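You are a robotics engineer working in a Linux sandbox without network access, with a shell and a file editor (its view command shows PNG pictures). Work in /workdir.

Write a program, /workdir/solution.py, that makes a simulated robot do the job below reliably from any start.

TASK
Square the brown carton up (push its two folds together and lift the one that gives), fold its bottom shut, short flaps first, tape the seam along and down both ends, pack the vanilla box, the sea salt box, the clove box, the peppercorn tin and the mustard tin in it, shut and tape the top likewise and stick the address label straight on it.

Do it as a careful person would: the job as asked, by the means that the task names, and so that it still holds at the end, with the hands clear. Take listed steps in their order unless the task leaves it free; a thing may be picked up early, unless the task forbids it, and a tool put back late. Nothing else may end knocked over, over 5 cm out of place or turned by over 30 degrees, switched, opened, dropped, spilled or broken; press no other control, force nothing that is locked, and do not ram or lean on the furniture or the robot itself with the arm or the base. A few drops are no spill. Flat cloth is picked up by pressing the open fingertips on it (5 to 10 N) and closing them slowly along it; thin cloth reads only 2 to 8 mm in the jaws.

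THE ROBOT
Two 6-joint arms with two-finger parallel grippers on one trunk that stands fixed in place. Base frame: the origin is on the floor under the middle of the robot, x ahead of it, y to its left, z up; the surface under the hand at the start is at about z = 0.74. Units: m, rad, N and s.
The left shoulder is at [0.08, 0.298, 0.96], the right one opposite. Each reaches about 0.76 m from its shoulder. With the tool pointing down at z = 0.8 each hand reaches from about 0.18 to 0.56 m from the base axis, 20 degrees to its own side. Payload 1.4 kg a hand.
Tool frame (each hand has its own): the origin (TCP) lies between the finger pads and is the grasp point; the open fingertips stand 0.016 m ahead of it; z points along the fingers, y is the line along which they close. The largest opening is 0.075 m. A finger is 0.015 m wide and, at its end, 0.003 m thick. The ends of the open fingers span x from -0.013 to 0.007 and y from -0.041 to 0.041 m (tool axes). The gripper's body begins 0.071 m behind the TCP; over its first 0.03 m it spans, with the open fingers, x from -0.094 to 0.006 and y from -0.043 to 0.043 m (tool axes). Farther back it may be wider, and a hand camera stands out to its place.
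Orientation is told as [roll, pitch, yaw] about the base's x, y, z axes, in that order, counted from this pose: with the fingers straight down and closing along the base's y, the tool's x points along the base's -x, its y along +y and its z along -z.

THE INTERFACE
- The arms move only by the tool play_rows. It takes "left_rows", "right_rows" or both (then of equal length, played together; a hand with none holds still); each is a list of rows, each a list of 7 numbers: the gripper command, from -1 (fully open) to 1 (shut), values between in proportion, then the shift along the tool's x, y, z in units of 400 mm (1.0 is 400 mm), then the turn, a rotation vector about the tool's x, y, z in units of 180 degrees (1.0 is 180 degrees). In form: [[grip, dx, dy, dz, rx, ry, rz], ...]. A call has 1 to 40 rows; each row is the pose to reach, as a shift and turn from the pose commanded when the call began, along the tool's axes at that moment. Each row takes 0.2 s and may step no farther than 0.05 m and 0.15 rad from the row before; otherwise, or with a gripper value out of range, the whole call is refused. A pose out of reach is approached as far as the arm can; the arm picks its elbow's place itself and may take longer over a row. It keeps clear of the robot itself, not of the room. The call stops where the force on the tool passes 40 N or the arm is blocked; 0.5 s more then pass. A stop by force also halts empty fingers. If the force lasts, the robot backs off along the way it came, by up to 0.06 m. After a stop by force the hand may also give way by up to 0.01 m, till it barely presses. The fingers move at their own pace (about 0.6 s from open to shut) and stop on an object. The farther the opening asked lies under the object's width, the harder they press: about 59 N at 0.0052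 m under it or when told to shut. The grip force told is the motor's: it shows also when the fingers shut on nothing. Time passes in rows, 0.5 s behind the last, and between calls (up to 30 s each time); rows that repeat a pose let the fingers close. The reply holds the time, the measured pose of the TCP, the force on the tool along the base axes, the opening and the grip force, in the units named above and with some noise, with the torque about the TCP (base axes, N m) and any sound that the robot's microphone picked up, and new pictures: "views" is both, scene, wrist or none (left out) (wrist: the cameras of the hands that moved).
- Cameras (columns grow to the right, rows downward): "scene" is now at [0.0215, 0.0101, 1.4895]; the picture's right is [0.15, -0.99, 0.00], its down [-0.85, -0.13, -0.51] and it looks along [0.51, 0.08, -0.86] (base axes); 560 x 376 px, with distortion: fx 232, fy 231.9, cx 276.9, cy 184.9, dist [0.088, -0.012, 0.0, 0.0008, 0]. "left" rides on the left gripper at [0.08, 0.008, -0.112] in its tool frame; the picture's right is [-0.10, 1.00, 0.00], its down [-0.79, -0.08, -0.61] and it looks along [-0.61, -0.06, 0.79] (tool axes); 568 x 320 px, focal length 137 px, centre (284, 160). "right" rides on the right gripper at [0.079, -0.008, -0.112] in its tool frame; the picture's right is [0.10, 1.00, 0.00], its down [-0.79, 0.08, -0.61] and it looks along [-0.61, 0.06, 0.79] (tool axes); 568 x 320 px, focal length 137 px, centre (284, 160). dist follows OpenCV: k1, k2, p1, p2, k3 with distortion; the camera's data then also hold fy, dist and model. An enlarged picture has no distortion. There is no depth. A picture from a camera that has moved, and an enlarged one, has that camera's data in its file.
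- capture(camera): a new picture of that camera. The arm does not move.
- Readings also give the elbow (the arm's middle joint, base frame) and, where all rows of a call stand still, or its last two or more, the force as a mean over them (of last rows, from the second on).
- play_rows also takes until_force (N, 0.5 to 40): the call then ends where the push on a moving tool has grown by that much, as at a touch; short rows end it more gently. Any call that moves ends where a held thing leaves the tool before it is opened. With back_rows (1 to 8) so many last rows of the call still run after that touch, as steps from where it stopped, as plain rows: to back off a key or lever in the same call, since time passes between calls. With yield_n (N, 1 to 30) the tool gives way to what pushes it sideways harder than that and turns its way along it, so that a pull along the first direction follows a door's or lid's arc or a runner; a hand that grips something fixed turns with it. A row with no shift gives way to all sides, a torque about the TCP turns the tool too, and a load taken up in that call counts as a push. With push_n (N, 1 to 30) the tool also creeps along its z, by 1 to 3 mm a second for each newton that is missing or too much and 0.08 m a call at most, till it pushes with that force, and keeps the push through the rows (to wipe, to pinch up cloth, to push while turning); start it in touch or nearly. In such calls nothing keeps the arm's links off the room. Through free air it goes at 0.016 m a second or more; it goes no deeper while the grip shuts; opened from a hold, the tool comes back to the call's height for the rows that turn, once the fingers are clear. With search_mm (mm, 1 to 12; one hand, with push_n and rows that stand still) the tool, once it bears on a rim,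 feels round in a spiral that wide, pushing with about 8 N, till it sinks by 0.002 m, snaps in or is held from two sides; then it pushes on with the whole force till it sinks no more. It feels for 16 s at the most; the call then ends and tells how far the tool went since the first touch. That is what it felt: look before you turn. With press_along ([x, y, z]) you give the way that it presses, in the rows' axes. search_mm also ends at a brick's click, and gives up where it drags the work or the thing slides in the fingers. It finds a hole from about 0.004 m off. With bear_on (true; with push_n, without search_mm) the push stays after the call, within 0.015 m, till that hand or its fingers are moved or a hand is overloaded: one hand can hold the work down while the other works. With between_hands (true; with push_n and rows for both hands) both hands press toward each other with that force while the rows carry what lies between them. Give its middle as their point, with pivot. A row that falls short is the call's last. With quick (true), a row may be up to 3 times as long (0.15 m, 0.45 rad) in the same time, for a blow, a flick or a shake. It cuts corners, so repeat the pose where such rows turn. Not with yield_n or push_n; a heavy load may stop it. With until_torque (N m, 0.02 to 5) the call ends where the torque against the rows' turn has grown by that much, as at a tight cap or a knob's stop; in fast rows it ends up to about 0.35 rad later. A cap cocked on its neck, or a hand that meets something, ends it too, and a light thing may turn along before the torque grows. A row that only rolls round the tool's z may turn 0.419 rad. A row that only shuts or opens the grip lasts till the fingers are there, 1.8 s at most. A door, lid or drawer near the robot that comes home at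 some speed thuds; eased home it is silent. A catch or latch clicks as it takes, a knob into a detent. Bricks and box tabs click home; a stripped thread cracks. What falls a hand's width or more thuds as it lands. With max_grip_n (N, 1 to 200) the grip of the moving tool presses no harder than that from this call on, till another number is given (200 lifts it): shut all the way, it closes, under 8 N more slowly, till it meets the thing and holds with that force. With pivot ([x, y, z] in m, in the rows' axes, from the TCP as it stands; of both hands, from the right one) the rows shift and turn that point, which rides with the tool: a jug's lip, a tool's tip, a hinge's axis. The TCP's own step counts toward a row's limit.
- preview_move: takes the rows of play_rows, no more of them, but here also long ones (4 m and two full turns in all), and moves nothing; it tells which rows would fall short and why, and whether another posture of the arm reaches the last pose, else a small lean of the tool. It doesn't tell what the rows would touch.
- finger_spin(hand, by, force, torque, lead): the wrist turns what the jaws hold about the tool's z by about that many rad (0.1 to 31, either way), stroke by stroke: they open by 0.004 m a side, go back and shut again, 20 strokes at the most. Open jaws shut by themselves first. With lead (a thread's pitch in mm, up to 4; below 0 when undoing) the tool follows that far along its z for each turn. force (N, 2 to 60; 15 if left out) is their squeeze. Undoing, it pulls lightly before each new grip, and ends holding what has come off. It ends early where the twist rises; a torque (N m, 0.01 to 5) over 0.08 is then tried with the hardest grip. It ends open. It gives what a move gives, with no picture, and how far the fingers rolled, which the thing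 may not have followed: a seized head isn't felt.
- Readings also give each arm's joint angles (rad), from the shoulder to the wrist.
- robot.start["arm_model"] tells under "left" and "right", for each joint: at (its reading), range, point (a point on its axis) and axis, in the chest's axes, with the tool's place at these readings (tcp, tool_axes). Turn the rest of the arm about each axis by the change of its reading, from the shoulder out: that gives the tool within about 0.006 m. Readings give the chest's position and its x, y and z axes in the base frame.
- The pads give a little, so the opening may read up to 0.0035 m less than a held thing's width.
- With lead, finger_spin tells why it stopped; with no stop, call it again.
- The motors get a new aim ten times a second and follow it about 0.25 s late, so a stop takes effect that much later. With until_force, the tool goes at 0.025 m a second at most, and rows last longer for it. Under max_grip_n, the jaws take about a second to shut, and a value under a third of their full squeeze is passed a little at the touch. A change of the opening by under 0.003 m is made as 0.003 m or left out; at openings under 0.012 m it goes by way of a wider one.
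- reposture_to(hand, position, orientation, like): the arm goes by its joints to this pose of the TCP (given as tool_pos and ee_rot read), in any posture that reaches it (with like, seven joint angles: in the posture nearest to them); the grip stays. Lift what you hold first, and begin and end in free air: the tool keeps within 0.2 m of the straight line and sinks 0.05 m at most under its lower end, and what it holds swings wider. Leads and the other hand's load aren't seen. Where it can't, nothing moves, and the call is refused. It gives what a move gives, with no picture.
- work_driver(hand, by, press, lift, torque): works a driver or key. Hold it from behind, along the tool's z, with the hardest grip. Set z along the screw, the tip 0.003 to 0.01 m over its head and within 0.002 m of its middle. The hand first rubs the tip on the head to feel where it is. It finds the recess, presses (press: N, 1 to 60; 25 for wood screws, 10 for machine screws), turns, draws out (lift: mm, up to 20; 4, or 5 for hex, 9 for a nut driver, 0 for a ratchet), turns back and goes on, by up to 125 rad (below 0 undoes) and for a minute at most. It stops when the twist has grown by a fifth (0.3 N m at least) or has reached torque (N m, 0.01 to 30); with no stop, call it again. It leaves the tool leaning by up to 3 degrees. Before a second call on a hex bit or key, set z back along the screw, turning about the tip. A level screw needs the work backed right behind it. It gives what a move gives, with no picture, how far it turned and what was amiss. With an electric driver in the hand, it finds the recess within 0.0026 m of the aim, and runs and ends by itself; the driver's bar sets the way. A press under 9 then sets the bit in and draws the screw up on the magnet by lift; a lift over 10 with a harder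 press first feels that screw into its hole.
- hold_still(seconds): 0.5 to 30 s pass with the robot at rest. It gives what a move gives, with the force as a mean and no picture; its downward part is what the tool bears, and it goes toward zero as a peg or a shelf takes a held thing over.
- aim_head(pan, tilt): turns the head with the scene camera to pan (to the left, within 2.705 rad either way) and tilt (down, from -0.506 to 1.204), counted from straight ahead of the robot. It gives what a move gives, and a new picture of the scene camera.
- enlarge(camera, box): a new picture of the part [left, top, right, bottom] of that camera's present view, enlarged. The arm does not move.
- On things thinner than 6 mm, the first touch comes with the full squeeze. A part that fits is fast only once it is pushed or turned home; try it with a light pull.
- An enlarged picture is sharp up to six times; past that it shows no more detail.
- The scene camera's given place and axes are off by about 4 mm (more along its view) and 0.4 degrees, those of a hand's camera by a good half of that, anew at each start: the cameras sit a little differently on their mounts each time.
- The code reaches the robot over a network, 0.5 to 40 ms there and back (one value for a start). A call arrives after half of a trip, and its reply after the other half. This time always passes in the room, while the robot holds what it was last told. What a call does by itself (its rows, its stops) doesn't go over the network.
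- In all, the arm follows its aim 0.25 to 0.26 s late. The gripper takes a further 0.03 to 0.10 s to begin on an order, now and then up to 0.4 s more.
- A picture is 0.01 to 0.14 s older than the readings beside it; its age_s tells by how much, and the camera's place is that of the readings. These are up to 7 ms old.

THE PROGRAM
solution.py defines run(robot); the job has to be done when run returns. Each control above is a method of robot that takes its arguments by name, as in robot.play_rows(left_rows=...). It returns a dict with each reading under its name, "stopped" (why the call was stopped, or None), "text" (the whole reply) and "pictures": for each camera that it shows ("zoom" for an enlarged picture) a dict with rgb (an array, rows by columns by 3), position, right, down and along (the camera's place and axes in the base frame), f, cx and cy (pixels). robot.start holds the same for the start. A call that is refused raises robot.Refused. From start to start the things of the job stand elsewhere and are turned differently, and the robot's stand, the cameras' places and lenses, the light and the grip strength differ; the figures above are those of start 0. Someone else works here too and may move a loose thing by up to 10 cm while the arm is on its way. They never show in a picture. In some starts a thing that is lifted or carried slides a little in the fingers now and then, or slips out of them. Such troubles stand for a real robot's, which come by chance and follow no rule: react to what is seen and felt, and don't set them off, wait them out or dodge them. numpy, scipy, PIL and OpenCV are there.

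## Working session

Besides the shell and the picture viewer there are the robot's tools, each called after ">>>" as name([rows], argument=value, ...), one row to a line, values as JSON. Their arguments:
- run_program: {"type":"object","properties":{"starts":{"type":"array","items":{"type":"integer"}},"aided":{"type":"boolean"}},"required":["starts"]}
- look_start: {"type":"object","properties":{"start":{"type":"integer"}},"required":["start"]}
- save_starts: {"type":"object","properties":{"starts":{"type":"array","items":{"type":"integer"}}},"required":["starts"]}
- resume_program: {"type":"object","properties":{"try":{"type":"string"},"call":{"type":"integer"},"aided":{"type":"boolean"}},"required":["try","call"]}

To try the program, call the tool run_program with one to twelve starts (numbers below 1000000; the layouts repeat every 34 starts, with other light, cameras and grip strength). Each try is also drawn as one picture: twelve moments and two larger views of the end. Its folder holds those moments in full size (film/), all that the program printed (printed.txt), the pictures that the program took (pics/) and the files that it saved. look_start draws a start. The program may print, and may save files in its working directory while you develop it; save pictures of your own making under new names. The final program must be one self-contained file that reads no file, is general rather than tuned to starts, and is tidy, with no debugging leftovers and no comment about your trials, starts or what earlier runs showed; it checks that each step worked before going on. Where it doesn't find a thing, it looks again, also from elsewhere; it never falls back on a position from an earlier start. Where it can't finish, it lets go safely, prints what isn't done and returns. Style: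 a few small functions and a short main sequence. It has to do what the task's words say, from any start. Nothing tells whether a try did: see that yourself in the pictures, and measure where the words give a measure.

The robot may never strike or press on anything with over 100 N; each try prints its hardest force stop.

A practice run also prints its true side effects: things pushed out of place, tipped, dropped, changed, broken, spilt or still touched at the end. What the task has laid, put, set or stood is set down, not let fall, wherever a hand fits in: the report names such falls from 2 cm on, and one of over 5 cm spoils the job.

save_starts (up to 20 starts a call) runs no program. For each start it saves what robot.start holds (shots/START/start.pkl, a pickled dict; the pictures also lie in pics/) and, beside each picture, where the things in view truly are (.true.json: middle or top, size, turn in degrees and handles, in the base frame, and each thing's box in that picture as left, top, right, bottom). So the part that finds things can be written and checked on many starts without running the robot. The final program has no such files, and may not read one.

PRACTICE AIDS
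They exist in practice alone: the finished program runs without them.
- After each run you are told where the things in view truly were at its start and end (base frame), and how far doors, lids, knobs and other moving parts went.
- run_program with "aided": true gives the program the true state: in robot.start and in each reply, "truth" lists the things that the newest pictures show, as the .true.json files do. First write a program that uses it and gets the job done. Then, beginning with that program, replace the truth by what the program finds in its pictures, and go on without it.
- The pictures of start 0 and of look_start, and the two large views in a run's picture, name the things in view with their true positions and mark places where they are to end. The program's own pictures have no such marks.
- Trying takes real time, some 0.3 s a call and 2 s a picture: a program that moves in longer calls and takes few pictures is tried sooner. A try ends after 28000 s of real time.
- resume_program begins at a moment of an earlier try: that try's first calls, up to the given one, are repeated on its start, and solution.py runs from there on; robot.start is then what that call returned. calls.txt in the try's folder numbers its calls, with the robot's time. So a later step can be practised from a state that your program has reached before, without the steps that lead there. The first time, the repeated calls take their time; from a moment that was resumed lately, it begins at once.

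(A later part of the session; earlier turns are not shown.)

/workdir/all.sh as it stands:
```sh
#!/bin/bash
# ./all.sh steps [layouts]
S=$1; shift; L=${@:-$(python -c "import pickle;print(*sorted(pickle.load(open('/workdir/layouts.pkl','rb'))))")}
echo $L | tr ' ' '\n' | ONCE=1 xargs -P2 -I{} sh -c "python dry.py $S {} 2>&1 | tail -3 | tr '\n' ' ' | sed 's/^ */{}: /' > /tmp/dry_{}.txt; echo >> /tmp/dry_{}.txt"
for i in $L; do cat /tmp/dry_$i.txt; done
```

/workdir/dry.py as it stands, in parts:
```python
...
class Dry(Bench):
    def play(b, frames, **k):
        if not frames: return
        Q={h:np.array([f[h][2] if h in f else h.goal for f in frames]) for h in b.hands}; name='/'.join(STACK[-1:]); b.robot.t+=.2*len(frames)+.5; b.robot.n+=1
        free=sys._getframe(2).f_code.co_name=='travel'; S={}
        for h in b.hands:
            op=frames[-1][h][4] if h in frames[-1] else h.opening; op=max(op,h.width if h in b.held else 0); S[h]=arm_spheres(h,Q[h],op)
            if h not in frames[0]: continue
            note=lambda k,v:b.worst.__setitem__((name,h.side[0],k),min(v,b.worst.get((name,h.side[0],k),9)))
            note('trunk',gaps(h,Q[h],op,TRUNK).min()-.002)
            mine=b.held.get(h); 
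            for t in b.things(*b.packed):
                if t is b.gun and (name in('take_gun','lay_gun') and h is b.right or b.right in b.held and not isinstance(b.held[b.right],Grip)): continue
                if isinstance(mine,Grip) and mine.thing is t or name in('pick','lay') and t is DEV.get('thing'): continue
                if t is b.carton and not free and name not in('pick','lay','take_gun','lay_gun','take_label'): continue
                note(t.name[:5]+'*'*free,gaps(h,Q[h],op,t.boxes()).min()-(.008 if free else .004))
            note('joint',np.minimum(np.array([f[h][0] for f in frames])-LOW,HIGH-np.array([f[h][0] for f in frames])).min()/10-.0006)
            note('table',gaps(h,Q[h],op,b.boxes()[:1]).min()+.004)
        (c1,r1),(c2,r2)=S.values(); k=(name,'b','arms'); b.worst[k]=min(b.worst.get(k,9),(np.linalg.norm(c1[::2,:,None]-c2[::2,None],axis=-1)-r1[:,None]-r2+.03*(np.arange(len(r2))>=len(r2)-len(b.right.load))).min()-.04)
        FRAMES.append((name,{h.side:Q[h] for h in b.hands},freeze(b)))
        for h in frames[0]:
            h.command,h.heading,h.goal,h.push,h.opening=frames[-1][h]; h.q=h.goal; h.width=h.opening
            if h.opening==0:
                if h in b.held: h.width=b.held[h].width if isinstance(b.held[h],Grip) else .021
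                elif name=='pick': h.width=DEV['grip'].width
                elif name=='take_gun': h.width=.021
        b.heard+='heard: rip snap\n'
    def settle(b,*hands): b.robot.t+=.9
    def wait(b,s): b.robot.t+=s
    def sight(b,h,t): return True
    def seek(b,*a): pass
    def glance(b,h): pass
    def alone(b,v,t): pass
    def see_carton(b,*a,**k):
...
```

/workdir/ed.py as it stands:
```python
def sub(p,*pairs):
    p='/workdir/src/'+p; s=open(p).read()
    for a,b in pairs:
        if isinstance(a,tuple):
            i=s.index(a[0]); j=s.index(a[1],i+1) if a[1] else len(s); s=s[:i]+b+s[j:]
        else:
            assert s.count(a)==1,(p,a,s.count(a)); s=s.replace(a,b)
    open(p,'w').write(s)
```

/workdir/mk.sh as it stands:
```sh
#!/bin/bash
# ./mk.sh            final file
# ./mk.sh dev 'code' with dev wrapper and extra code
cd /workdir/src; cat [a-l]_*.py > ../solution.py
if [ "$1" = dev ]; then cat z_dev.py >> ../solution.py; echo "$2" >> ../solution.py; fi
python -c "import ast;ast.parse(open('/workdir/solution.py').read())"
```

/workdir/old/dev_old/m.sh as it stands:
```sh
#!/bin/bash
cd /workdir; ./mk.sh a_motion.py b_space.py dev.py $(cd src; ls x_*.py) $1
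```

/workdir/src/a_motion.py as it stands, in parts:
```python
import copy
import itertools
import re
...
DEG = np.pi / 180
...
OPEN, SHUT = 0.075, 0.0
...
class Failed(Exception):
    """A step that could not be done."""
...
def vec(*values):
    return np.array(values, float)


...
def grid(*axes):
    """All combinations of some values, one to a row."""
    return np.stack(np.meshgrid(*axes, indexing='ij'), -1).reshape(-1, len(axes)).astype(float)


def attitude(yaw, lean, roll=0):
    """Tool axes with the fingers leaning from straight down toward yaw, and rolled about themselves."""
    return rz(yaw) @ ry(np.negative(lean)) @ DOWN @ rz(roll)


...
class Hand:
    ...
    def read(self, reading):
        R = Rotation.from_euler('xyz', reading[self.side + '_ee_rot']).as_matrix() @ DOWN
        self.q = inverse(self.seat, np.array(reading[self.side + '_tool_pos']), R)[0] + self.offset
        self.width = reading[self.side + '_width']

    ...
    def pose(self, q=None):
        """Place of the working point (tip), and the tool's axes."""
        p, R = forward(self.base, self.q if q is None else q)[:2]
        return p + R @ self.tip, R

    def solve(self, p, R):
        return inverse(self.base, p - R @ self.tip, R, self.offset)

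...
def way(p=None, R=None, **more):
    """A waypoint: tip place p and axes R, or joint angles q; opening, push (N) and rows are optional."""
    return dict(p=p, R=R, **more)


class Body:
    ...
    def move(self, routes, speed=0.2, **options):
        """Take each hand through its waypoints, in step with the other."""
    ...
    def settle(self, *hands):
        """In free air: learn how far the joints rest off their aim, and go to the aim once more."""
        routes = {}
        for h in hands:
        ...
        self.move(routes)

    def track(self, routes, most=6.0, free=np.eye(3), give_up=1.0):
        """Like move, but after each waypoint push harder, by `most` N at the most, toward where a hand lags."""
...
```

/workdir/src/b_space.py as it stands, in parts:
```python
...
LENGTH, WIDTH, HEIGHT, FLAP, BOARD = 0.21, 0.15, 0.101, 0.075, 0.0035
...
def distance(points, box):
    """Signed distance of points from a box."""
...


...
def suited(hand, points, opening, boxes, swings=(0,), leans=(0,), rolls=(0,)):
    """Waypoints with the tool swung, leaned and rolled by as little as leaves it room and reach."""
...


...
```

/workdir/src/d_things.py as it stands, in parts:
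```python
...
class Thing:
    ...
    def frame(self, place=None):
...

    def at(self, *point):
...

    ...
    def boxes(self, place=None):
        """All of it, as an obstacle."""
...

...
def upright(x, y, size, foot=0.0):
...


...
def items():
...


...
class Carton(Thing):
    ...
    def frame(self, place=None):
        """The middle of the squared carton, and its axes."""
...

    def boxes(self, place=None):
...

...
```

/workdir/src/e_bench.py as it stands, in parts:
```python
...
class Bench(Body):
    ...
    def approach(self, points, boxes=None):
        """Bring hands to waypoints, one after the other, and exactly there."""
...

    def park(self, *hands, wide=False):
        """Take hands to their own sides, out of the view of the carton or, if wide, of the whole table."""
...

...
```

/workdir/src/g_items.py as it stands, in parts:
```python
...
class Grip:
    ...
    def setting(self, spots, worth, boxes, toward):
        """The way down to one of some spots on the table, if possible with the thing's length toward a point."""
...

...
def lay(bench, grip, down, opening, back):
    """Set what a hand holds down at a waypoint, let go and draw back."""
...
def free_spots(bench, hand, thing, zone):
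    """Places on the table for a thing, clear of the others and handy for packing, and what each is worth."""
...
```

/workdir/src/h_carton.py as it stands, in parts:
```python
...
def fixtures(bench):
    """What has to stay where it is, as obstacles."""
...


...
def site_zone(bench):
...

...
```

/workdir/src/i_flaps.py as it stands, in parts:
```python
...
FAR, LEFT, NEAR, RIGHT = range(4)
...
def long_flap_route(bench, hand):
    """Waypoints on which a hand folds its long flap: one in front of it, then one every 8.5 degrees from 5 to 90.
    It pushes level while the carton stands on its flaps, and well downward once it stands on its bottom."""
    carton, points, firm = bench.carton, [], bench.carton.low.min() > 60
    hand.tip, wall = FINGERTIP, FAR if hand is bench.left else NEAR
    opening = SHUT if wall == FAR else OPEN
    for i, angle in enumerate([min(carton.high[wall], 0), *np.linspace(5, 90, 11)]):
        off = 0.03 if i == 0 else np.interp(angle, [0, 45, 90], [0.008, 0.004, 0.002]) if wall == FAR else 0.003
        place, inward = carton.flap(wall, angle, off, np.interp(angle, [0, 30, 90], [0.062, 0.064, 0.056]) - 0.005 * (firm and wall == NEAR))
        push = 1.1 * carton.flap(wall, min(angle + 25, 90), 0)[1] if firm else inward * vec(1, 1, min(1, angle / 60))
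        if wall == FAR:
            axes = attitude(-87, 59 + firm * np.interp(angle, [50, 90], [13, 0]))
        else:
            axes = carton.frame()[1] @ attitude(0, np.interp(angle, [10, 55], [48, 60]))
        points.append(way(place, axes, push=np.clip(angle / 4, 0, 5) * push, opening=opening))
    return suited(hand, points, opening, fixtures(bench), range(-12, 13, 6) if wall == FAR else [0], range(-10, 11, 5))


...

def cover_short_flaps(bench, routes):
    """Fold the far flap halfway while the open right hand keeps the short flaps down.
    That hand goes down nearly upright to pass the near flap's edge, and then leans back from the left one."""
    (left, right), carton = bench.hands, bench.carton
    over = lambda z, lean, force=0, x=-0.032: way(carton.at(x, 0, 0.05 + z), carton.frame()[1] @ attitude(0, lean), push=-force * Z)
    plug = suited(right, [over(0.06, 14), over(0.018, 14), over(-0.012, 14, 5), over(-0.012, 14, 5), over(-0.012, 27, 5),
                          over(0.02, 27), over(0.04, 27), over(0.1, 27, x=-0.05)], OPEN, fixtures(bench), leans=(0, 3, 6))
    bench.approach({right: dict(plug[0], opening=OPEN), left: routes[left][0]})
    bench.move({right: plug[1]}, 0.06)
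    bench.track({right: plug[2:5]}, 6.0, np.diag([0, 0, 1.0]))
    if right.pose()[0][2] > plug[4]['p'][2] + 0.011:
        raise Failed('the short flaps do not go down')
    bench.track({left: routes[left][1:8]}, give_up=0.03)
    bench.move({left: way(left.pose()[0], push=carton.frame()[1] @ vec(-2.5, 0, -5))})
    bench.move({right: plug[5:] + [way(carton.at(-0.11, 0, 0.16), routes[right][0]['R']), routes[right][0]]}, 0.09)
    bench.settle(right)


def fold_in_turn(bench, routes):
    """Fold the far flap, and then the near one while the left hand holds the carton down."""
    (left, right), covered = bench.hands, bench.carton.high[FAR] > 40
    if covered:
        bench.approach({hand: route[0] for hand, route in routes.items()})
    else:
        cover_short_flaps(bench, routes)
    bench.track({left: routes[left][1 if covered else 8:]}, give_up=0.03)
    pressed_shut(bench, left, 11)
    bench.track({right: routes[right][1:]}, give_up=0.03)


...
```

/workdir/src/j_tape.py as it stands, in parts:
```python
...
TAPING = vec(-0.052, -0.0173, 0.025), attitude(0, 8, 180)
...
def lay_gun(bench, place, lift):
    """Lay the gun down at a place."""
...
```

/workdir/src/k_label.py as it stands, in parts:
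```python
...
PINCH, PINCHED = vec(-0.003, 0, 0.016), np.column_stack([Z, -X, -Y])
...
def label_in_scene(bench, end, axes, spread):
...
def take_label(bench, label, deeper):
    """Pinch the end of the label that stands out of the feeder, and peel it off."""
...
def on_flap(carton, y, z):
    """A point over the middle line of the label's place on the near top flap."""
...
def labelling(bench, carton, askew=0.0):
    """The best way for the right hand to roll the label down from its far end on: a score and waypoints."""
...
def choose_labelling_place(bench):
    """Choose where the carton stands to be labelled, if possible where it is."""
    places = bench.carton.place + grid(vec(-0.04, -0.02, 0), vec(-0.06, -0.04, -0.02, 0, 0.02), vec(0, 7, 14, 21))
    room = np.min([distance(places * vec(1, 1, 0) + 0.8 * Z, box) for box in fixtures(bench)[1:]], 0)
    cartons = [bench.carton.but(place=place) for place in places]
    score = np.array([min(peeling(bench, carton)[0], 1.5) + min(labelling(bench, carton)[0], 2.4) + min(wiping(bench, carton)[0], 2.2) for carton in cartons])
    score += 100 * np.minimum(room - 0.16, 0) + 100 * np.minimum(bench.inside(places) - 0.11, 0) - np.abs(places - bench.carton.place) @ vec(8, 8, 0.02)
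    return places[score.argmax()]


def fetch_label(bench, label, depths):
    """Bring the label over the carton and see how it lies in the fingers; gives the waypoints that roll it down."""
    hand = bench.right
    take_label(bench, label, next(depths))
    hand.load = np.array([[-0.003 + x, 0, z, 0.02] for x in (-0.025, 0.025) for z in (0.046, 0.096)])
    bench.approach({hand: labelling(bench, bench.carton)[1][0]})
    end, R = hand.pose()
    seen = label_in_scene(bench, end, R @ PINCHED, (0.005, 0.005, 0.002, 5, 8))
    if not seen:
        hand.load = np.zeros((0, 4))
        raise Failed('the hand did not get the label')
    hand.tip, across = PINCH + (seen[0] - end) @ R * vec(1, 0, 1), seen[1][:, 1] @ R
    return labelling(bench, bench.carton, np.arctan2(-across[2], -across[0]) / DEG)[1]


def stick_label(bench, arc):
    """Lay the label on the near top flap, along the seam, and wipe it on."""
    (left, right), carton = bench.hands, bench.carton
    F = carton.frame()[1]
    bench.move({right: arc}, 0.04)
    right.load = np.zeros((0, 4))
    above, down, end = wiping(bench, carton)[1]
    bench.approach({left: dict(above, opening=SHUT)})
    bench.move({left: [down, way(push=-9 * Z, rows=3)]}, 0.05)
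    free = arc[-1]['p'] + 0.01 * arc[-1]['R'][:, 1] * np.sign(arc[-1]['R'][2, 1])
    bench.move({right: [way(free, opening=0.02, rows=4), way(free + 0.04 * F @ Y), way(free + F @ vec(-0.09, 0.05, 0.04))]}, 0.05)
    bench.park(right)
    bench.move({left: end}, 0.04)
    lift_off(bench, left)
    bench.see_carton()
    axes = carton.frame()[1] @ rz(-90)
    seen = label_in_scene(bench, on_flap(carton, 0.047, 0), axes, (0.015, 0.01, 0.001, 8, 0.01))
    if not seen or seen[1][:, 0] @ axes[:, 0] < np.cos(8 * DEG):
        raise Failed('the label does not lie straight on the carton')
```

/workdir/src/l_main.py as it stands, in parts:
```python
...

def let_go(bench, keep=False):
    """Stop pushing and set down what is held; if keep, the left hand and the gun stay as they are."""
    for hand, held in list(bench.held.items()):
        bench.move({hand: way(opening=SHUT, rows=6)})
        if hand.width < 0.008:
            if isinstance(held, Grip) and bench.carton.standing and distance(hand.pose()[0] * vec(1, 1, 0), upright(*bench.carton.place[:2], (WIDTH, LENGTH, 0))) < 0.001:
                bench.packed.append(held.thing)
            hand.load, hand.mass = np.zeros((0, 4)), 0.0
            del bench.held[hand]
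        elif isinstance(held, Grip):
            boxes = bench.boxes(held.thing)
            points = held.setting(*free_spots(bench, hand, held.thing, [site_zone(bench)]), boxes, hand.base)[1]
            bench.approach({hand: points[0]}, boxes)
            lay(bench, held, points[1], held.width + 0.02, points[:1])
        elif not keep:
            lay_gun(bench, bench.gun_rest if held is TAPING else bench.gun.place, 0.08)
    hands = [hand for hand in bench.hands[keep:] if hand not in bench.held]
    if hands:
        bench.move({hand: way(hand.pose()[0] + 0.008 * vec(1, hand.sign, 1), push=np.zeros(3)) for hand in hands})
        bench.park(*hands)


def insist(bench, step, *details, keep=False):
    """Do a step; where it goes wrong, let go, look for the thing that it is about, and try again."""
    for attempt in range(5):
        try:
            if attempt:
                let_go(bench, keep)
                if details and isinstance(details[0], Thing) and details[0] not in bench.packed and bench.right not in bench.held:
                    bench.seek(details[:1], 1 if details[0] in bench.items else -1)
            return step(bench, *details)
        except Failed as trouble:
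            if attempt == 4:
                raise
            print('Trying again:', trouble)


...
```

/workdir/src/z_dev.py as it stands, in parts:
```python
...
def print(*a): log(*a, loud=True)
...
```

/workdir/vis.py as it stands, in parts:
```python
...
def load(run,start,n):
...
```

```bash
cd /workdir; python - <<'E'
from ed import sub
sub('k_label.py',
("    places = bench.carton.place + grid(vec(-0.04, -0.02, 0), vec(-0.06, -0.04, -0.02, 0, 0.02), vec(0, 7, 14, 21))\n",
 "    places = bench.carton.place * vec(1, 1, 0) + grid(vec(-0.04, -0.02, 0), vec(-0.06, -0.04, -0.02, 0, 0.02), [82])\n"),
('"""Choose where the carton stands to be labelled, if possible where it is."""','"""Choose where the carton stands to be labelled; it points away from the robot, which keeps the arms apart."""'),
("np.abs(places - bench.carton.place) @ vec(8, 8, 0.02)","np.abs(places - bench.carton.place) @ vec(8, 8, 0)"),
(("def fetch_label(","def stick_label"),'''def fetch_label(bench, label, depths):
    """Take the label and see how it lies in the fingers; gives the waypoints that roll it down."""
    hand, carton = bench.right, bench.carton
    take_label(bench, label, next(depths))
    hand.load = np.array([[-0.003 + x, 0, z, 0.02] for x in (-0.025, 0.025) for z in (0.046, 0.096)])
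    over_carton = way(on_flap(carton, 0.07, 0.085), carton.frame()[1] @ attitude(-90, 75, -90))
    for point in over_carton, way(vec(0.5, -0.25, 1.0), attitude(0, 80, -90)):
        bench.approach({hand: point})
        end, R = hand.pose()
        seen = label_in_scene(bench, end, R @ PINCHED, (0.005, 0.005, 0.002, 5, 8))
        if seen:
            bench.approach({hand: over_carton})
            hand.tip, across = PINCH + (seen[0] - end) @ R * vec(1, 0, 1), seen[1][:, 1] @ R
            return labelling(bench, carton, np.arctan2(-across[2], -across[0]) / DEG)[1]
    hand.load = np.zeros((0, 4))
    raise Failed('the hand did not get the label')


'''))
sub('a_motion.py',("import copy\n","import contextlib\nimport copy\n"))
sub('l_main.py',(("def let_go(","def insist"),'''def clear_hands(bench, hands):
    """Stop pushing and take empty hands away, whichever of them can go first."""
    nudges = [{hand: way(hand.pose()[0] + 0.012 * vec(0, hand.sign, 1))} for hand in hands]
    for routes in [{hand: way(q=hand.q, push=np.zeros(3)) for hand in hands}] + nudges:
        with contextlib.suppress(Failed):
            bench.move(routes)
    for hand in hands:
        with contextlib.suppress(Failed):
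            bench.park(hand)
    bench.park(*hands)


def let_go(bench, keep=False):
    """Set down what is held and clear the hands; if keep, the left hand and the gun stay as they are."""
    for hand, held in list(bench.held.items()):
        bench.move({hand: way(opening=SHUT, rows=6)})
        if hand.width < 0.008:
            if isinstance(held, Grip) and bench.carton.standing and distance(hand.pose()[0] * vec(1, 1, 0), upright(*bench.carton.place[:2], (WIDTH, LENGTH, 0))) < 0.001:
                bench.packed.append(held.thing)
            hand.load, hand.mass = np.zeros((0, 4)), 0.0
            del bench.held[hand]
        elif isinstance(held, Grip):
            boxes, held.width = bench.boxes(held.thing), hand.width
            points = held.setting(*free_spots(bench, hand, held.thing, [site_zone(bench)]), boxes, hand.base)[1]
            bench.approach({hand: points[0]}, boxes)
            lay(bench, held, points[1], held.width + 0.02, points[:1])
        elif not keep:
            lay_gun(bench, bench.gun_rest if held is TAPING else bench.gun.place, 0.08)
    hands = [hand for hand in bench.hands[keep:] if hand not in bench.held]
    if hands:
        clear_hands(bench, hands)


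'''))
sub('i_flaps.py',
("[0.062, 0.064, 0.056]) - 0.005 * (firm and wall == NEAR))","[0.062, 0.064, 0.056]) + firm * (0.003 if wall == FAR else -0.005))"),
(("def cover_short_flaps(","def fold_in_turn"),'''def cover_short_flaps(bench, routes):
    """Fold the far flap halfway while the open right hand keeps the short flaps down, and follow the carton if it slides.
    That hand goes down nearly upright to pass the near flap's edge, and then leans back from the left one."""
    (left, right), carton = bench.hands, bench.carton
    F, far = carton.frame()[1], routes[left]
    over = lambda z, lean, force=0, x=-0.032: way(carton.at(x, 0, 0.05 + z), F @ attitude(0, lean), push=-force * Z)
    plug = suited(right, [over(0.06, 14), over(0.018, 14), over(-0.012, 14, 5), over(-0.012, 14, 5), over(-0.012, 27, 5),
                          over(0.02, 27), over(0.04, 27), over(0.1, 27, x=-0.05)], OPEN, fixtures(bench), leans=(0, 3, 6))
    bench.approach({right: dict(plug[0], opening=OPEN), left: far[0]})
    bench.move({right: plug[1]}, 0.06)
    bench.track({right: plug[2:5]}, 6.0, np.diag([0, 0, 1.0]))
    if right.pose()[0][2] > plug[4]['p'][2] + 0.011:
        raise Failed('the short flaps do not go down')
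    bench.track({left: far[1:8]}, 6.0, np.diag([1.0, 1, 0]), 0.03)
    for _ in range(3):
        if left.pose()[0][2] > far[7]['p'][2] + 0.001:
            carton.place = carton.place - 0.008 * F @ X
            for point in plug + far + routes[right]:
                point['p'] = point['p'] - 0.008 * F @ X
            bench.move({left: way(far[7]['p'], push=left.push - F @ X), right: way(plug[4]['p'])})
    bench.move({left: way(left.pose()[0], push=F @ vec(-2.5, 0, -5))})
    bench.move({right: plug[5:] + [way(carton.at(-0.11, 0, 0.16), routes[right][0]['R']), routes[right][0]]}, 0.09)
    bench.settle(right)


'''))
E
cat src/f_survey.py | sed -n 1,90p | head -100; grep -n "def round_edge" src/*.py
```

```text
# ---------------------------------------------------------------- getting to know the table and the arms

ARM_ERRORS = np.concatenate([np.full(3, 0.006), np.full(3, 0.4 * DEG), np.full(3, 1.9 * DEG), np.full(3, 0.0023), np.full(3, 0.23 * DEG)])
SCENE_ERRORS = vec(0.003, 0.003, 0.006, 0.4 * DEG, 0.4 * DEG, 0.4 * DEG)


def survey(bench):
    """Find the table and all that is on it."""
    bench.park(bench.right, bench.left, wide=True)
    picture = bench.robot.aim_head(pan=0.0, tilt=1.0)['pictures']['scene']
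    bench.cast = colour_cast(View(picture))
    bench.scene = bench.unhidden(View(picture, bench.cast))
    bench.low, bench.high = table_corners(bench.scene)
    place, quality = bench.leaflet.find(bench.scene, vec(0.5, -0.5), vec(0.95, 0.5))
    bench.leaflet.place = place if quality > bench.leaflet.least else None
    bench.carton.place, quality = bench.carton.find(bench.alone(bench.scene, bench.carton), bench.low, bench.high)
    if quality < 0.5:
        bench.seek([bench.carton], 1)
    face_slots(bench.carton, bench.close_up(bench.carton))
    bench.seek([bench.gun, bench.label], -1)
    bench.seek(bench.items[::-1], 1)


def face_slots(carton, view):
    """Turn the model of the flat carton round if the slots of its upper layer show at the other end."""
    def darkness(y):
        points = np.array([[carton.at(x, y + dy, -0.068) for dy in np.linspace(-0.014, 0.014, 15)] for x in (-0.11, -0.09, -0.07, 0.07, 0.09, 0.11)])
        across = view.sample(view.rgb[..., 0], view.project(points)) + 0.02
        return np.median(1 - across.min(1) / np.minimum(across[:, 0], across[:, -1]))

    if darkness(-0.105) > darkness(-0.045) + 0.1:
        carton.place = vec(*carton.at(0, -WIDTH, 0)[:2], wrap(carton.place[2] + 180))


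def viewpoints(bench, hand, chance):
    """Six very different postures in which a hand's camera sees the whole flat carton from near by."""
    corners = np.array([bench.carton.at(x, y, -0.072) for x, y in grid((-0.126, 0.126), (-0.255, 0.105))])
    q = chance.uniform(vec(-0.4, -0.6, *LOW[2:] + 0.1), vec(1.1, 1.2, *HIGH[2:] - 0.1), (40000, 6)) * vec(-hand.sign, 1, 1, 1, 1, 1)
    p, R = forward(hand.base, q)[:2]
    eye = bench.eyes[hand.side]
    pixels, away = eye.project((corners - p[:, None]) @ R) - eye.middle, p + R @ eye.place - corners.mean(0)
    good = (np.abs(pixels - vec(0, -52)) < vec(260, 93)).all((1, 2)) & (away[:, 2] > 0.17) & (R[:, 2, 2] < -0.4)
    q = q[good][np.argsort(np.linalg.norm(away[good] * vec(1, 1, 0.5), axis=1))[:200]]
    q = q[clearance(hand, q, OPEN, bench.boxes() + [upright(0.6, 0, (1, 2, 0.08), TABLE)]) > 0.045]
    if len(q) < 6:
        raise Failed('the %s hand cannot get a view of the carton' % hand.side)
    chosen = q[:1]
    for _ in range(5):
        chosen = np.vstack([chosen, q[np.linalg.norm(q[:, None] - chosen, axis=-1).min(1).argmax()]])
    return chosen[np.argsort(chosen[:, 5])]


def calibrate(bench, chance):
    """Find how far joints and cameras are off their readings, by making many views of the table agree."""
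    halves = bench.views(1)
    shots = [(None, None, view) for view in (next(halves), next(halves), bench.close_up(bench.carton))]
    for hand in bench.hands:
        for q in viewpoints(bench, hand, chance):
            bench.travel(hand, way(q=q), speed=0.3)
            shots.append((hand, hand.q, bench.glance(hand)))
        bench.park(hand, wide=True)

    def views(numbers):
        for hand, q, view in shots:
            errors = numbers[6:21] if hand is bench.left else numbers[21:36]
            yield view.moved(numbers[:6]) if hand is None else view.carried(hand.told(q), forward(hand.seat + errors[:3], q + errors[3:9])[:2]).moved(errors[9:])

    def model(numbers):
        solids = [thing.solids(place) for thing, place in zip(used, numbers[36:].reshape(-1, 3))]
        return [(view, parts) for view in views(numbers) for parts in solids]

    things = bench.things(bench.leaflet)
    numbers = guess = np.concatenate([np.zeros(36)] + [thing.place for thing in things])
    spread = np.concatenate([SCENE_ERRORS, ARM_ERRORS, ARM_ERRORS] + [(0.02, 0.02, 5)] * len(things))
    for used, reaches in ((things[:1], (0.04, 0.025, 0.016, 0.01)), (things, (0.012, 0.008, 0.006, 0.004, 0.004))):
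        images = [warmth(view) if thing is bench.carton else thing.image(view, thing.place) for _, _, view in shots for thing in used]
        numbers, met = match(model, images, guess, spread, reaches, numbers)
        numbers[39:].reshape(-1, 3)[:, :2] += (numbers - guess)[36:38] * (len(used) == 1)
    if np.median(met[3 * len(things)::len(things)].reshape(2, -1), 1).min() < 0.5:
        raise Failed('the views of the carton do not agree')
    bench.errors['scene'] = numbers[:6]
    for hand, errors in zip(bench.hands, numbers[6:36].reshape(2, -1)):
        hand.correct(errors[:3], errors[3:9])
        bench.errors[hand.side] = errors[9:]
    for thing, place in zip(things, numbers[36:].reshape(-1, 3)):
        thing.place = place
src/j_tape.py:122:def round_edge(bench):
```

```bash
cd /workdir; python - <<'E'
s=open('dry.py').read()
s=s.replace("        b.heard+='heard: rip snap\\n'\n","""        b.heard+='heard: rip snap\\n'
        h=b.right
        if name=='start_strip' and abs(np.linalg.norm(h.push[:2])-4)<.01:
            p,R=h.pose()
            if p[2]>b.carton.at(0,0,.068)[2]: h.q=h.solve(p+.02*b.carton.frame()[1]@Y,R)[0]
""")
open('dry.py','w').write(s)
E
python -c "import pickle;print(*sorted(pickle.load(open('/workdir/layouts.pkl','rb'))))"; time ./all.sh 9 29 13 5 3 4 0 2 31 | cut -c1-330
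```

```text
0 1 2 3 4 5 6 7 8 9 10 11 12 13 14 15 16 17 18 19 20 21 22 23 24 25 26 27 28 29 30 31 32 33
29: 29 ok t1020 cpu80 site [0.425 0.   ] [ 0.49  0.   65.  ] [ 0.5  -0.48 40.  ] shift1 slide1 spin7 | lay:l:carto-7 cover_short_flaps:b:arms-2 take_label:r:addre-5 
13: 13 ok t1031 cpu80 site [0.425 0.   ] [ 0.49  0.   65.  ] [ 0.48 -0.48 40.  ] shift3 slide1 spin7 | lay:l:carto-7 take_gun:r:addre-4 lay_gun:r:addre-4 cover_short_flaps:b:arms-2 take_label:r:addre-5 
5: 5 ok t1067 cpu98 site [0.42 0.04] [ 0.485  0.01  65.   ] [ 0.5  -0.44 50.  ] shift3 slide2 spin7 | lay:l:carto-6 cover_short_flaps:b:arms-2 take_label:r:addre-5 
3: 3 ok t1080 cpu95 site [0.42 0.  ] [ 0.485  0.    62.   ] [ 0.46 -0.5  40.  ] shift5 slide1 spin7 | lay:l:carto-7 slide:r:addre-4 cover_short_flaps:b:arms-11 take_label:r:addre-5 
4: 4 ok t1032 cpu75 site [0.45 0.  ] [ 0.485  0.    65.   ] [ 0.52 -0.46 50.  ] shift3 spin7 | lay:l:carto-7 cover_short_flaps:b:arms-2 take_label:r:addre-5 
0: 0 ok t1100 cpu98 site [0.42  0.005] [ 0.485  0.005 65.   ] [ 0.44 -0.44 40.  ] shift7 slide1 spin7 | lay:l:carto-7 lift_to_site:r:addre*-11 lift_to_site:r:addre-5 take_gun:r:addre-1 lay_gun:r:addre-1 cover_short_flaps:b:arms-2 take_label:r:addre-5 
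2: 2 ok t1015 cpu70 site [0.45 0.  ] [ 0.485  0.    65.   ] [ 0.52 -0.5  40.  ] shift2 spin7 | lay:l:carto-7 take_gun:r:addre-1 lay_gun:r:addre-1 cover_short_flaps:b:arms-2 take_label:r:addre-5 
31: 31 ok t1066 cpu105 site [0.39 0.05] [ 0.455  0.005 65.   ] [ 0.52 -0.4  50.  ] shift5 slide1 spin7 | lay:l:carto-6 cover_short_flaps:b:arms-9 take_label:r:addre-5 
real	6m23.657s
user	11m28.727s
sys	0m10.972s
```

```bash
cd /workdir; cp -r src old/src_064; ./mk.sh dev 'INSPECT=True'
```

```text
(no output)
```

>>> run_program(starts=[74,79,82,83,84,85,94,95,100,80,76,88], aided=true)

```text
start 74: the program ran to its end; ended at 1499 s after 628 calls; force stops 0; side effects: none; picture: runs/064_start74/film.png
truly, at the start (base frame, m): brown carton middle [0.334, -0.051, 0.742], turned -80.0 degrees; vanilla box middle [0.381, 0.235, 0.753], turned 62.0 degrees; brown carton inside top [0.29, -0.058, 0.818], turned -80.0 degrees; sea salt box middle [0.282, 0.139, 0.76], turned 165.0 degrees; clove box middle [0.471, 0.113, 0.758], turned 89.0 degrees; peppercorn tin middle [0.254, 0.354, 0.76], turned -34.0 degrees; mustard tin middle [0.527, 0.305, 0.76], turned -77.0 degrees; address label middle [0.522, -0.359, 0.815], turned -86.0 degrees; brown carton left wall middle [0.329, -0.021, 0.748], turned to 2.0 degrees (shut 90.0, open 0.0); brown carton front bottom flap middle [0.246, -0.066, 0.742], turned to 0.0 degrees (shut 90.0, open 0.0); brown carton left bottom flap middle [0.245, -0.036, 0.748], turned to 0.0 degrees (shut 90.0, open 0.0); brown carton back wall middle [0.359, -0.199, 0.751], turned to 178.0 degrees (shut 90.0, open 0.0); brown carton back bottom flap middle [0.272, -0.214, 0.751], turned to 0.0 degrees (shut 90.0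, open 0.0); brown carton left top flap middle [0.412, -0.007, 0.748], turned to 0.0 degrees (shut 90.0, open 0.0); brown carton front top flap middle [0.421, -0.036, 0.742], turned to 0.0 degrees (shut 90.0, open 0.0); brown carton back top flap middle [0.447, -0.184, 0.751], turned to 0.0 degrees (shut 90.0, open 0.0)
truly, at the end (base frame, m): brown carton middle [0.51, 0.069, 0.792], turned -9.0 degrees; vanilla box middle [0.473, 0.044, 0.76], turned -9.0 degrees; brown carton inside top [0.497, -0.007, 0.748], turned -9.0 degrees; sea salt box middle [0.438, -0.019, 0.767], turned 170.0 degrees; clove box middle [0.572, 0.02, 0.765], turned 171.0 degrees; peppercorn tin middle [0.56, -0.051, 0.767], turned -133.0 degrees; mustard tin middle [0.504, -0.026, 0.765], turned -109.0 degrees; address label middle [0.508, -0.04, 0.845], turned -100.0 degrees; label feeder middle [0.547, -0.357, 0.777], turned -86.0 degrees; red tape gun middle [0.426, -0.529, 0.769], turned 9.0 degrees; brown carton left top flap middle [0.431, 0.005, 0.839], turned to 89.9 degrees (shut 90.0, open 0.0); brown carton front top flap middle [0.504, 0.031, 0.843], turned to 90.2 degrees (shut 90.0, open 0.0); brown carton back top flap middle [0.494, -0.045, 0.843], turned to 90.1 degrees (shut 90.0, open 0.0); brown carton back wall middle [0.488, -0.083, 0.792], turned to 91.4 degrees (shut 90.0, open 0.0); brown carton left wall middle [0.394, 0.01, 0.792], turned to 88.6 degrees (shut 90.0, open 0.0); brown carton left bottom flap middle [0.431, 0.005, 0.745], turned to 89.7 degrees (shut 90.0, open 0.0)
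truly, parts that move: brown carton left wall turns from 90 (shut) to 0 (open) degrees: 2 at the start, 2 to 135 on the way, 88.6 at the end; brown carton front bottom flap turns from 90 (shut) to 0 (open) degrees: 0 at the start, 0 to 90.5 on the way, 90 at the end; brown carton left bottom flap turns from 90 (shut) to 0 (open) degrees: 0 at the start, 0 to 152.8 on the way, 89.7 at the end; brown carton back wall turns from 90 (shut) to 0 (open) degrees: 178 at the start, 45 to 178 on the way, 91.4 at the end; brown carton back bottom flap turns from 90 (shut) to 0 (open) degrees: 0 at the start, 0 to 90.5 on the way, 90 at the end; brown carton left top flap turns from 90 (shut) to 0 (open) degrees: 0 at the start, -52.5 to 132 on the way, 89.9 at the end; brown carton front top flap turns from 90 (shut) to 0 (open) degrees: 0 at the start, -0.8 to 90.3 on the way, 90.2 at the end; brown carton back top flap turns from 90 (shut) to 0 (open) degrees: 0 at the start, -5.3 to 90.3 on the way, 90.1 at the end
#54 137s STOP stopped in row 3 (left hand): the held thing left the tool; the commanded pose is now the measured one
#54 137s Trying again: stopped in row 3 (left hand): the held thing left the tool; the commanded pose is now the measured one
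#376 965s STOP stopped in row 4 (left hand): the held thing left the tool; the commanded pose is now the measured one
#376 965s Trying again: stopped in row 4 (left hand): the held thing left the tool; the commanded pose is now the measured one
#525 1305s Trying again: the tape does not cover the seam
#628 1499s END cpu 156 TRUE[ 0.497 -0.007  0.792] y80.5 up+z tilt0 sh91.4 bot ?,90,?,? top 90,90,90,?

start 79: the program ran to its end; ended at 1304 s after 537 calls; force stops 0; side effects: none; picture: runs/064_start79/film.png
truly, at the start (base frame, m): brown carton middle [0.458, -0.08, 0.742], turned -87.0 degrees; vanilla box middle [0.412, 0.303, 0.753], turned -130.0 degrees; brown carton inside top [0.414, -0.083, 0.818], turned -87.0 degrees; sea salt box middle [0.527, 0.252, 0.76], turned 77.0 degrees; clove box middle [0.515, 0.109, 0.758], turned -172.0 degrees; peppercorn tin middle [0.608, 0.177, 0.76], turned 29.0 degrees; mustard tin middle [0.405, 0.146, 0.76], turned -163.0 degrees; address label middle [0.619, -0.408, 0.815], turned -92.0 degrees; brown carton back bottom flap middle [0.377, -0.235, 0.751], turned to 0.0 degrees (shut 90.0, open 0.0); red tape gun middle [0.509, -0.574, 0.769], turned -4.0 degrees; brown carton back wall middle [0.466, -0.23, 0.751], turned to 178.0 degrees (shut 90.0, open 0.0); brown carton back top flap middle [0.555, -0.226, 0.751], turned to 0.0 degrees (shut 90.0, open 0.0); label feeder middle [0.645, -0.409, 0.777], turned -92.0 degrees; brown carton front bottom flap middle [0.37, -0.085, 0.742], turned to 0.0 degrees (shut 90.0, open 0.0)
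truly, at the end (base frame, m): brown carton middle [0.476, 0.088, 0.792], turned -10.0 degrees; vanilla box middle [0.433, 0.064, 0.76], turned 170.0 degrees; brown carton inside top [0.463, 0.012, 0.748], turned -10.0 degrees; sea salt box middle [0.404, -0.002, 0.767], turned -9.0 degrees; clove box middle [0.537, 0.041, 0.765], turned 172.0 degrees; peppercorn tin middle [0.527, -0.028, 0.767], turned -84.0 degrees; mustard tin middle [0.469, -0.005, 0.765], turned -94.0 degrees; address label middle [0.477, -0.018, 0.845], turned -99.0 degrees; brown carton front top flap middle [0.47, 0.05, 0.843], turned to 90.1 degrees (shut 90.0, open 0.0); brown carton left top flap middle [0.398, 0.024, 0.839], turned to 89.8 degrees (shut 90.0, open 0.0); brown carton back top flap middle [0.462, -0.027, 0.843], turned to 90.1 degrees (shut 90.0, open 0.0); brown carton left wall middle [0.36, 0.029, 0.792], turned to 87.9 degrees (shut 90.0, open 0.0); brown carton back wall middle [0.456, -0.065, 0.792], turned to 92.1 degrees (shut 90.0, open 0.0); red tape gun middle [0.503, -0.573, 0.769], turned -4.0 degrees; label feeder middle [0.645, -0.409, 0.777], turned -92.0 degrees; brown carton left bottom flap middle [0.398, 0.024, 0.745], turned to 89.7 degrees (shut 90.0, open 0.0)
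truly, parts that move: brown carton back bottom flap turns from 90 (shut) to 0 (open) degrees: 0 at the start, 0 to 90.4 on the way, 90 at the end; brown carton back wall turns from 90 (shut) to 0 (open) degrees: 178 at the start, 45 to 178 on the way, 92.1 at the end; brown carton back top flap turns from 90 (shut) to 0 (open) degrees: 0 at the start, -5.2 to 90.3 on the way, 90.1 at the end; brown carton front bottom flap turns from 90 (shut) to 0 (open) degrees: 0 at the start, 0 to 90.4 on the way, 90 at the end; brown carton left bottom flap turns from 90 (shut) to 0 (open) degrees: 0 at the start, 0 to 152 on the way, 89.7 at the end; brown carton left wall turns from 90 (shut) to 0 (open) degrees: 2 at the start, 2 to 135 on the way, 87.9 at the end; brown carton left top flap turns from 90 (shut) to 0 (open) degrees: 0 at the start, -51.3 to 132 on the way, 89.8 at the end; brown carton front top flap turns from 90 (shut) to 0 (open) degrees: 0 at the start, 0 to 90.3 on the way, 90.1 at the end
#537 1304s END cpu 129 TRUE[0.463 0.012 0.792] y80.5 up+z tilt0 sh92.1 bot ?,90,?,? top 90,90,90,?

start 82: the program ran to its end; ended at 825 s after 344 calls; force stops 0; side effects: none; picture: runs/064_start82/film.png
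truly, at the start (base frame, m): vanilla box middle [0.56, 0.338, 0.753], turned -176.0 degrees; brown carton inside top [0.469, -0.086, 0.818], turned -112.0 degrees; sea salt box middle [0.665, 0.082, 0.76], turned -106.0 degrees; clove box middle [0.439, 0.135, 0.758], turned 160.0 degrees; peppercorn tin middle [0.697, 0.177, 0.76], turned -156.0 degrees; mustard tin middle [0.541, 0.097, 0.76], turned 50.0 degrees; address label middle [0.6, -0.414, 0.815], turned -77.0 degrees; red tape gun middle [0.544, -0.563, 0.769], turned 6.0 degrees; brown carton right wall middle [0.443, -0.27, 0.744], turned to 2.0 degrees (shut 90.0, open 0.0); brown carton right bottom flap middle [0.364, -0.238, 0.744], turned to -0.0 degrees (shut 90.0, open 0.0); brown carton left bottom flap middle [0.443, -0.043, 0.748], turned to 0.0 degrees (shut 90.0, open 0.0); label feeder middle [0.625, -0.408, 0.777], turned -77.0 degrees; brown carton back wall middle [0.454, -0.242, 0.751], turned to 178.0 degrees (shut 90.0, open 0.0); brown carton front bottom flap middle [0.428, -0.069, 0.742], turned to 0.0 degrees (shut 90.0, open 0.0); brown carton back bottom flap middle [0.372, -0.208, 0.751], turned to 0.0 degrees (shut 90.0, open 0.0); brown carton back top flap middle [0.537, -0.275, 0.751], turned to 0.0 degrees (shut 90.0, open 0.0)
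truly, at the end (base frame, m): brown carton middle [0.326, 0.165, 0.866], turned -86.0 degrees; vanilla box middle [0.56, 0.338, 0.753], turned -176.0 degrees; brown carton inside top [0.403, 0.171, 0.911], turned -86.0 degrees; sea salt box middle [0.514, 0.26, 0.76], turned -15.0 degrees; clove box middle [0.389, 0.299, 0.758], turned -178.0 degrees; peppercorn tin middle [0.697, 0.177, 0.76], turned -156.0 degrees; mustard tin middle [0.423, 0.375, 0.76], turned -111.0 degrees; address label middle [0.6, -0.414, 0.815], turned -77.0 degrees; brown carton left bottom flap middle [0.397, 0.237, 0.912], turned to 92.5 degrees (shut 90.0, open 0.0); brown carton front bottom flap middle [0.365, 0.168, 0.917], turned to 90.3 degrees (shut 90.0, open 0.0); brown carton left wall middle [0.395, 0.275, 0.866], turned to 88.2 degrees (shut 90.0, open 0.0); brown carton back bottom flap middle [0.442, 0.17, 0.917], turned to 90.3 degrees (shut 90.0, open 0.0); brown carton right bottom flap middle [0.41, 0.101, 0.911], turned to 93.1 degrees (shut 90.0, open 0.0); brown carton back wall middle [0.48, 0.173, 0.866], turned to 91.8 degrees (shut 90.0, open 0.0); brown carton left top flap middle [0.395, 0.275, 0.782], turned to 0.0 degrees (shut 90.0, open 0.0); brown carton front top flap middle [0.327, 0.165, 0.778], turned to 1.0 degrees (shut 90.0, open 0.0)
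truly, parts that move: brown carton right wall turns from 90 (shut) to 0 (open) degrees: 2 at the start, 2 to 92.5 on the way, 88.2 at the end; brown carton right bottom flap turns from 90 (shut) to 0 (open) degrees: -0 at the start, -0 to 153.7 on the way, 93.1 at the end; brown carton left bottom flap turns from 90 (shut) to 0 (open) degrees: 0 at the start, 0 to 152.7 on the way, 92.5 at the end; brown carton back wall turns from 90 (shut) to 0 (open) degrees: 178 at the start, 45 to 178 on the way, 91.8 at the end; brown carton front bottom flap turns from 90 (shut) to 0 (open) degrees: 0 at the start, 0 to 90.4 on the way, 90.3 at the end; brown carton back bottom flap turns from 90 (shut) to 0 (open) degrees: 0 at the start, 0 to 90.5 on the way, 90.3 at the end; brown carton back top flap turns from 90 (shut) to 0 (open) degrees: 0 at the start, -1.7 to 1.6 on the way, 1 at the end; brown carton left wall turns from 90 (shut) to 0 (open) degrees: 2 at the start, 2 to 135 on the way, 88.2 at the end
#199 547s Trying again: the tape did not stick
#232 619s Trying again: the tape does not cover the seam
#258 669s Trying again: the tape did not stick
#271 692s Trying again: the tape did not stick
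#307 768s Trying again: the carton does not look as it should
#318 783s Trying again: the carton does not look as it should
#328 800s Trying again: the carton does not look as it should
#339 815s Stopped: the carton does not look as it should. Not done: taping its bottom, packing it, shutting its top, taping its top, putting the tape gun back, sticking the label on.
#344 826s END cpu 87 TRUE[0.403 0.171 0.866] y4.6 up-z tilt0 sh91.8 bot 90,92,90,93 top 1,0,?,?

start 83: the program ran to its end; ended at 560 s after 303 calls; force stops 0; side effects: none; picture: runs/064_start83/film.png
truly, at the start (base frame, m): brown carton middle [0.42, -0.004, 0.742], turned -84.0 degrees; vanilla box middle [0.392, 0.191, 0.753], turned 44.0 degrees; brown carton inside top [0.375, -0.008, 0.818], turned -84.0 degrees; sea salt box middle [0.543, 0.288, 0.76], turned -161.0 degrees; clove box middle [0.527, 0.163, 0.758], turned -50.0 degrees; peppercorn tin middle [0.552, 0.409, 0.76], turned -101.0 degrees; mustard tin middle [0.412, 0.427, 0.76], turned 118.0 degrees; address label middle [0.542, -0.308, 0.815], turned -83.0 degrees; red tape gun middle [0.486, -0.491, 0.769], turned 13.0 degrees; brown carton back bottom flap middle [0.346, -0.162, 0.751], turned to 0.0 degrees (shut 90.0, open 0.0); label feeder middle [0.568, -0.305, 0.777], turned -83.0 degrees; brown carton back wall middle [0.434, -0.153, 0.751], turned to 178.0 degrees (shut 90.0, open 0.0); brown carton back top flap middle [0.523, -0.145, 0.751], turned to 0.0 degrees (shut 90.0, open 0.0)
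truly, at the end (base frame, m): brown carton middle [0.403, 0.014, 0.742], turned -89.0 degrees; vanilla box middle [0.334, 0.297, 0.753], turned 0.0 degrees; brown carton inside top [0.359, 0.013, 0.818], turned -89.0 degrees; sea salt box middle [0.543, 0.288, 0.76], turned -161.0 degrees; clove box middle [0.32, 0.473, 0.758], turned 40.0 degrees; peppercorn tin middle [0.552, 0.409, 0.76], turned -101.0 degrees; mustard tin middle [0.412, 0.427, 0.76], turned 118.0 degrees; address label middle [0.542, -0.308, 0.815], turned -83.0 degrees; brown carton back bottom flap middle [0.318, -0.138, 0.751], turned to 0.0 degrees (shut 90.0, open 0.0); brown carton back wall middle [0.407, -0.136, 0.751], turned to 178.0 degrees (shut 90.0, open 0.0); label feeder middle [0.568, -0.305, 0.777], turned -83.0 degrees; red tape gun middle [0.486, -0.491, 0.769], turned 13.0 degrees; brown carton back top flap middle [0.496, -0.134, 0.751], turned to 0.0 degrees (shut 90.0, open 0.0); brown carton left bottom flap middle [0.318, 0.042, 0.748], turned to 0.0 degrees (shut 90.0, open 0.0); brown carton left wall middle [0.402, 0.044, 0.748], turned to 2.0 degrees (shut 90.0, open 0.0); brown carton front bottom flap middle [0.314, 0.011, 0.742], turned to 0.0 degrees (shut 90.0, open 0.0)
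truly, parts that move: brown carton back bottom flap turns from 90 (shut) to 0 (open) degrees: 0 at the start, 0 to 0 on the way, 0 at the end; brown carton back wall turns from 90 (shut) to 0 (open) degrees: 178 at the start, 178 to 178 on the way, 178 at the end; brown carton back top flap turns from 90 (shut) to 0 (open) degrees: 0 at the start, 0 to 0 on the way, 0 at the end; brown carton left bottom flap turns from 90 (shut) to 0 (open) degrees: 0 at the start, 0 to 0 on the way, 0 at the end; brown carton left wall turns from 90 (shut) to 0 (open) degrees: 2 at the start, 2 to 2 on the way, 2 at the end; brown carton front bottom flap turns from 90 (shut) to 0 (open) degrees: 0 at the start, 0 to 0 on the way, 0 at the end; brown carton left top flap turns from 90 (shut) to 0 (open) degrees: 0 at the start, 0 to 0 on the way, 0 at the end; brown carton front top flap turns from 90 (shut) to 0 (open) degrees: 0 at the start, 0 to 0.1 on the way, 0.1 at the end
#147 301s Trying again: the folds did not give
#240 449s Trying again: the folds did not give
#255 477s Trying again: the folds did not give
#283 525s Trying again: the folds did not give
#298 552s Stopped: the folds did not give. Not done: squaring the carton, shutting its bottom, taping its bottom, packing it, shutting its top, taping its top, putting the tape gun back, sticking the label on.
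#303 560s END cpu 83 TRUE[0.403 0.014 0.819] y1.5 up+y tilt0 sh178.0 bot 0,0,0,? top ?,?,0,?

start 84: the program ran to its end; ended at 237 s after 126 calls; force stops 0; side effects: none; picture: runs/064_start84/film.png
truly, at the start (base frame, m): vanilla box middle [0.259, 0.308, 0.753], turned 102.0 degrees; brown carton inside top [0.349, 0.034, 0.818], turned -105.0 degrees; sea salt box middle [0.425, 0.243, 0.76], turned 173.0 degrees; clove box middle [0.512, 0.261, 0.758], turned 156.0 degrees; peppercorn tin middle [0.195, 0.095, 0.76], turned 121.0 degrees; mustard tin middle [0.425, 0.357, 0.76], turned 74.0 degrees; address label middle [0.609, -0.268, 0.815], turned -82.0 degrees; red tape gun middle [0.367, -0.408, 0.769], turned 11.0 degrees; brown carton left bottom flap middle [0.318, 0.074, 0.748], turned to 0.0 degrees (shut 90.0, open 0.0); brown carton front bottom flap middle [0.306, 0.045, 0.742], turned to 0.0 degrees (shut 90.0, open 0.0); brown carton left wall middle [0.4, 0.051, 0.748], turned to 2.0 degrees (shut 90.0, open 0.0); brown carton right wall middle [0.345, -0.152, 0.744], turned to 2.0 degrees (shut 90.0, open 0.0); brown carton left top flap middle [0.482, 0.029, 0.748], turned to 0.0 degrees (shut 90.0, open 0.0); brown carton right bottom flap middle [0.263, -0.129, 0.744], turned to -0.0 degrees (shut 90.0, open 0.0); brown carton back wall middle [0.353, -0.122, 0.751], turned to 178.0 degrees (shut 90.0, open 0.0); brown carton back top flap middle [0.439, -0.146, 0.751], turned to 0.0 degrees (shut 90.0, open 0.0)
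truly, at the end (base frame, m): vanilla box middle [0.259, 0.308, 0.753], turned 102.0 degrees; brown carton inside top [0.349, 0.034, 0.818], turned -105.0 degrees; sea salt box middle [0.344, 0.521, 0.76], turned -140.0 degrees; clove box middle [0.441, 0.46, 0.758], turned -160.0 degrees; peppercorn tin middle [0.195, 0.095, 0.76], turned 121.0 degrees; mustard tin middle [0.425, 0.357, 0.76], turned 74.0 degrees; address label middle [0.609, -0.268, 0.815], turned -82.0 degrees; red tape gun middle [0.367, -0.408, 0.769], turned 11.0 degrees; brown carton right top flap middle [0.427, -0.174, 0.744], turned to -0.0 degrees (shut 90.0, open 0.0); brown carton back wall middle [0.353, -0.122, 0.751], turned to 178.0 degrees (shut 90.0, open 0.0); brown carton back top flap middle [0.439, -0.146, 0.751], turned to 0.0 degrees (shut 90.0, open 0.0); brown carton back bottom flap middle [0.267, -0.099, 0.751], turned to 0.0 degrees (shut 90.0, open 0.0); brown carton left bottom flap middle [0.318, 0.074, 0.748], turned to 0.0 degrees (shut 90.0, open 0.0); brown carton left wall middle [0.4, 0.051, 0.748], turned to 2.0 degrees (shut 90.0, open 0.0); brown carton front bottom flap middle [0.306, 0.045, 0.742], turned to 0.0 degrees (shut 90.0, open 0.0); label feeder middle [0.634, -0.265, 0.777], turned -82.0 degrees
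truly, parts that move: brown carton left bottom flap turns from 90 (shut) to 0 (open) degrees: 0 at the start, 0 to 0 on the way, 0 at the end; brown carton front bottom flap turns from 90 (shut) to 0 (open) degrees: 0 at the start, 0 to 0 on the way, 0 at the end; brown carton left wall turns from 90 (shut) to 0 (open) degrees: 2 at the start, 2 to 2 on the way, 2 at the end; brown carton right wall turns from 90 (shut) to 0 (open) degrees: 2 at the start, 2 to 2 on the way, 2 at the end; brown carton left top flap turns from 90 (shut) to 0 (open) degrees: 0 at the start, 0 to 0 on the way, 0 at the end; brown carton right bottom flap turns from 90 (shut) to 0 (open) degrees: -0 at the start, -0 to -0 on the way, -0 at the end; brown carton back wall turns from 90 (shut) to 0 (open) degrees: 178 at the start, 178 to 178 on the way, 178 at the end; brown carton back top flap turns from 90 (shut) to 0 (open) degrees: 0 at the start, 0 to 0 on the way, 0 at the end
#57 139s Trying again: no hand can move the peppercorn tin
#73 169s Trying again: cannot find the peppercorn tin
solution.py:2147: UserWarning: Optimal rotation is not uniquely or poorly defined for the given sets of vectors.
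  A, B = np.array(A), np.array(B); R = Rotation.align_vectors(B - B.mean(0), A - A.mean(0))[0].as_matrix()
#89 189s Trying again: cannot find the peppercorn tin
#105 210s Trying again: cannot find the peppercorn tin
#121 231s Stopped: cannot find the peppercorn tin. Not done: looking over the table, squaring the carton, shutting its bottom, taping its bottom, packing it, shutting its top, taping its top, putting the tape gun back, sticking the label on.
#126 238s END cpu 55 TRUE[0.392 0.022 0.819] y-15.1 up+y tilt0 sh178.0 bot 0,0,0,? top ?,0,0,?

start 85: the program ran to its end; ended at 1282 s after 520 calls; force stops 0; side effects: none; picture: runs/064_start85/film.png
truly, at the start (base frame, m): vanilla box middle [0.376, 0.436, 0.753], turned -37.0 degrees; brown carton inside top [0.366, -0.002, 0.818], turned -75.0 degrees; sea salt box middle [0.688, 0.067, 0.76], turned 139.0 degrees; clove box middle [0.541, 0.286, 0.758], turned -164.0 degrees; peppercorn tin middle [0.422, 0.228, 0.76], turned 179.0 degrees; mustard tin middle [0.599, 0.138, 0.76], turned -8.0 degrees; address label middle [0.632, -0.305, 0.815], turned -80.0 degrees; brown carton left wall middle [0.401, 0.039, 0.748], turned to 2.0 degrees (shut 90.0, open 0.0); brown carton left bottom flap middle [0.319, 0.016, 0.748], turned to 0.0 degrees (shut 90.0, open 0.0); brown carton left top flap middle [0.483, 0.061, 0.748], turned to 0.0 degrees (shut 90.0, open 0.0); brown carton front bottom flap middle [0.323, -0.014, 0.742], turned to 0.0 degrees (shut 90.0, open 0.0); brown carton front top flap middle [0.495, 0.033, 0.742], turned to 0.0 degrees (shut 90.0, open 0.0); brown carton back bottom flap middle [0.363, -0.158, 0.751], turned to 0.0 degrees (shut 90.0, open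 0.0); red tape gun middle [0.571, -0.488, 0.769], turned 11.0 degrees; brown carton back wall middle [0.449, -0.135, 0.751], turned to 178.0 degrees (shut 90.0, open 0.0); brown carton back top flap middle [0.534, -0.111, 0.751], turned to 0.0 degrees (shut 90.0, open 0.0)
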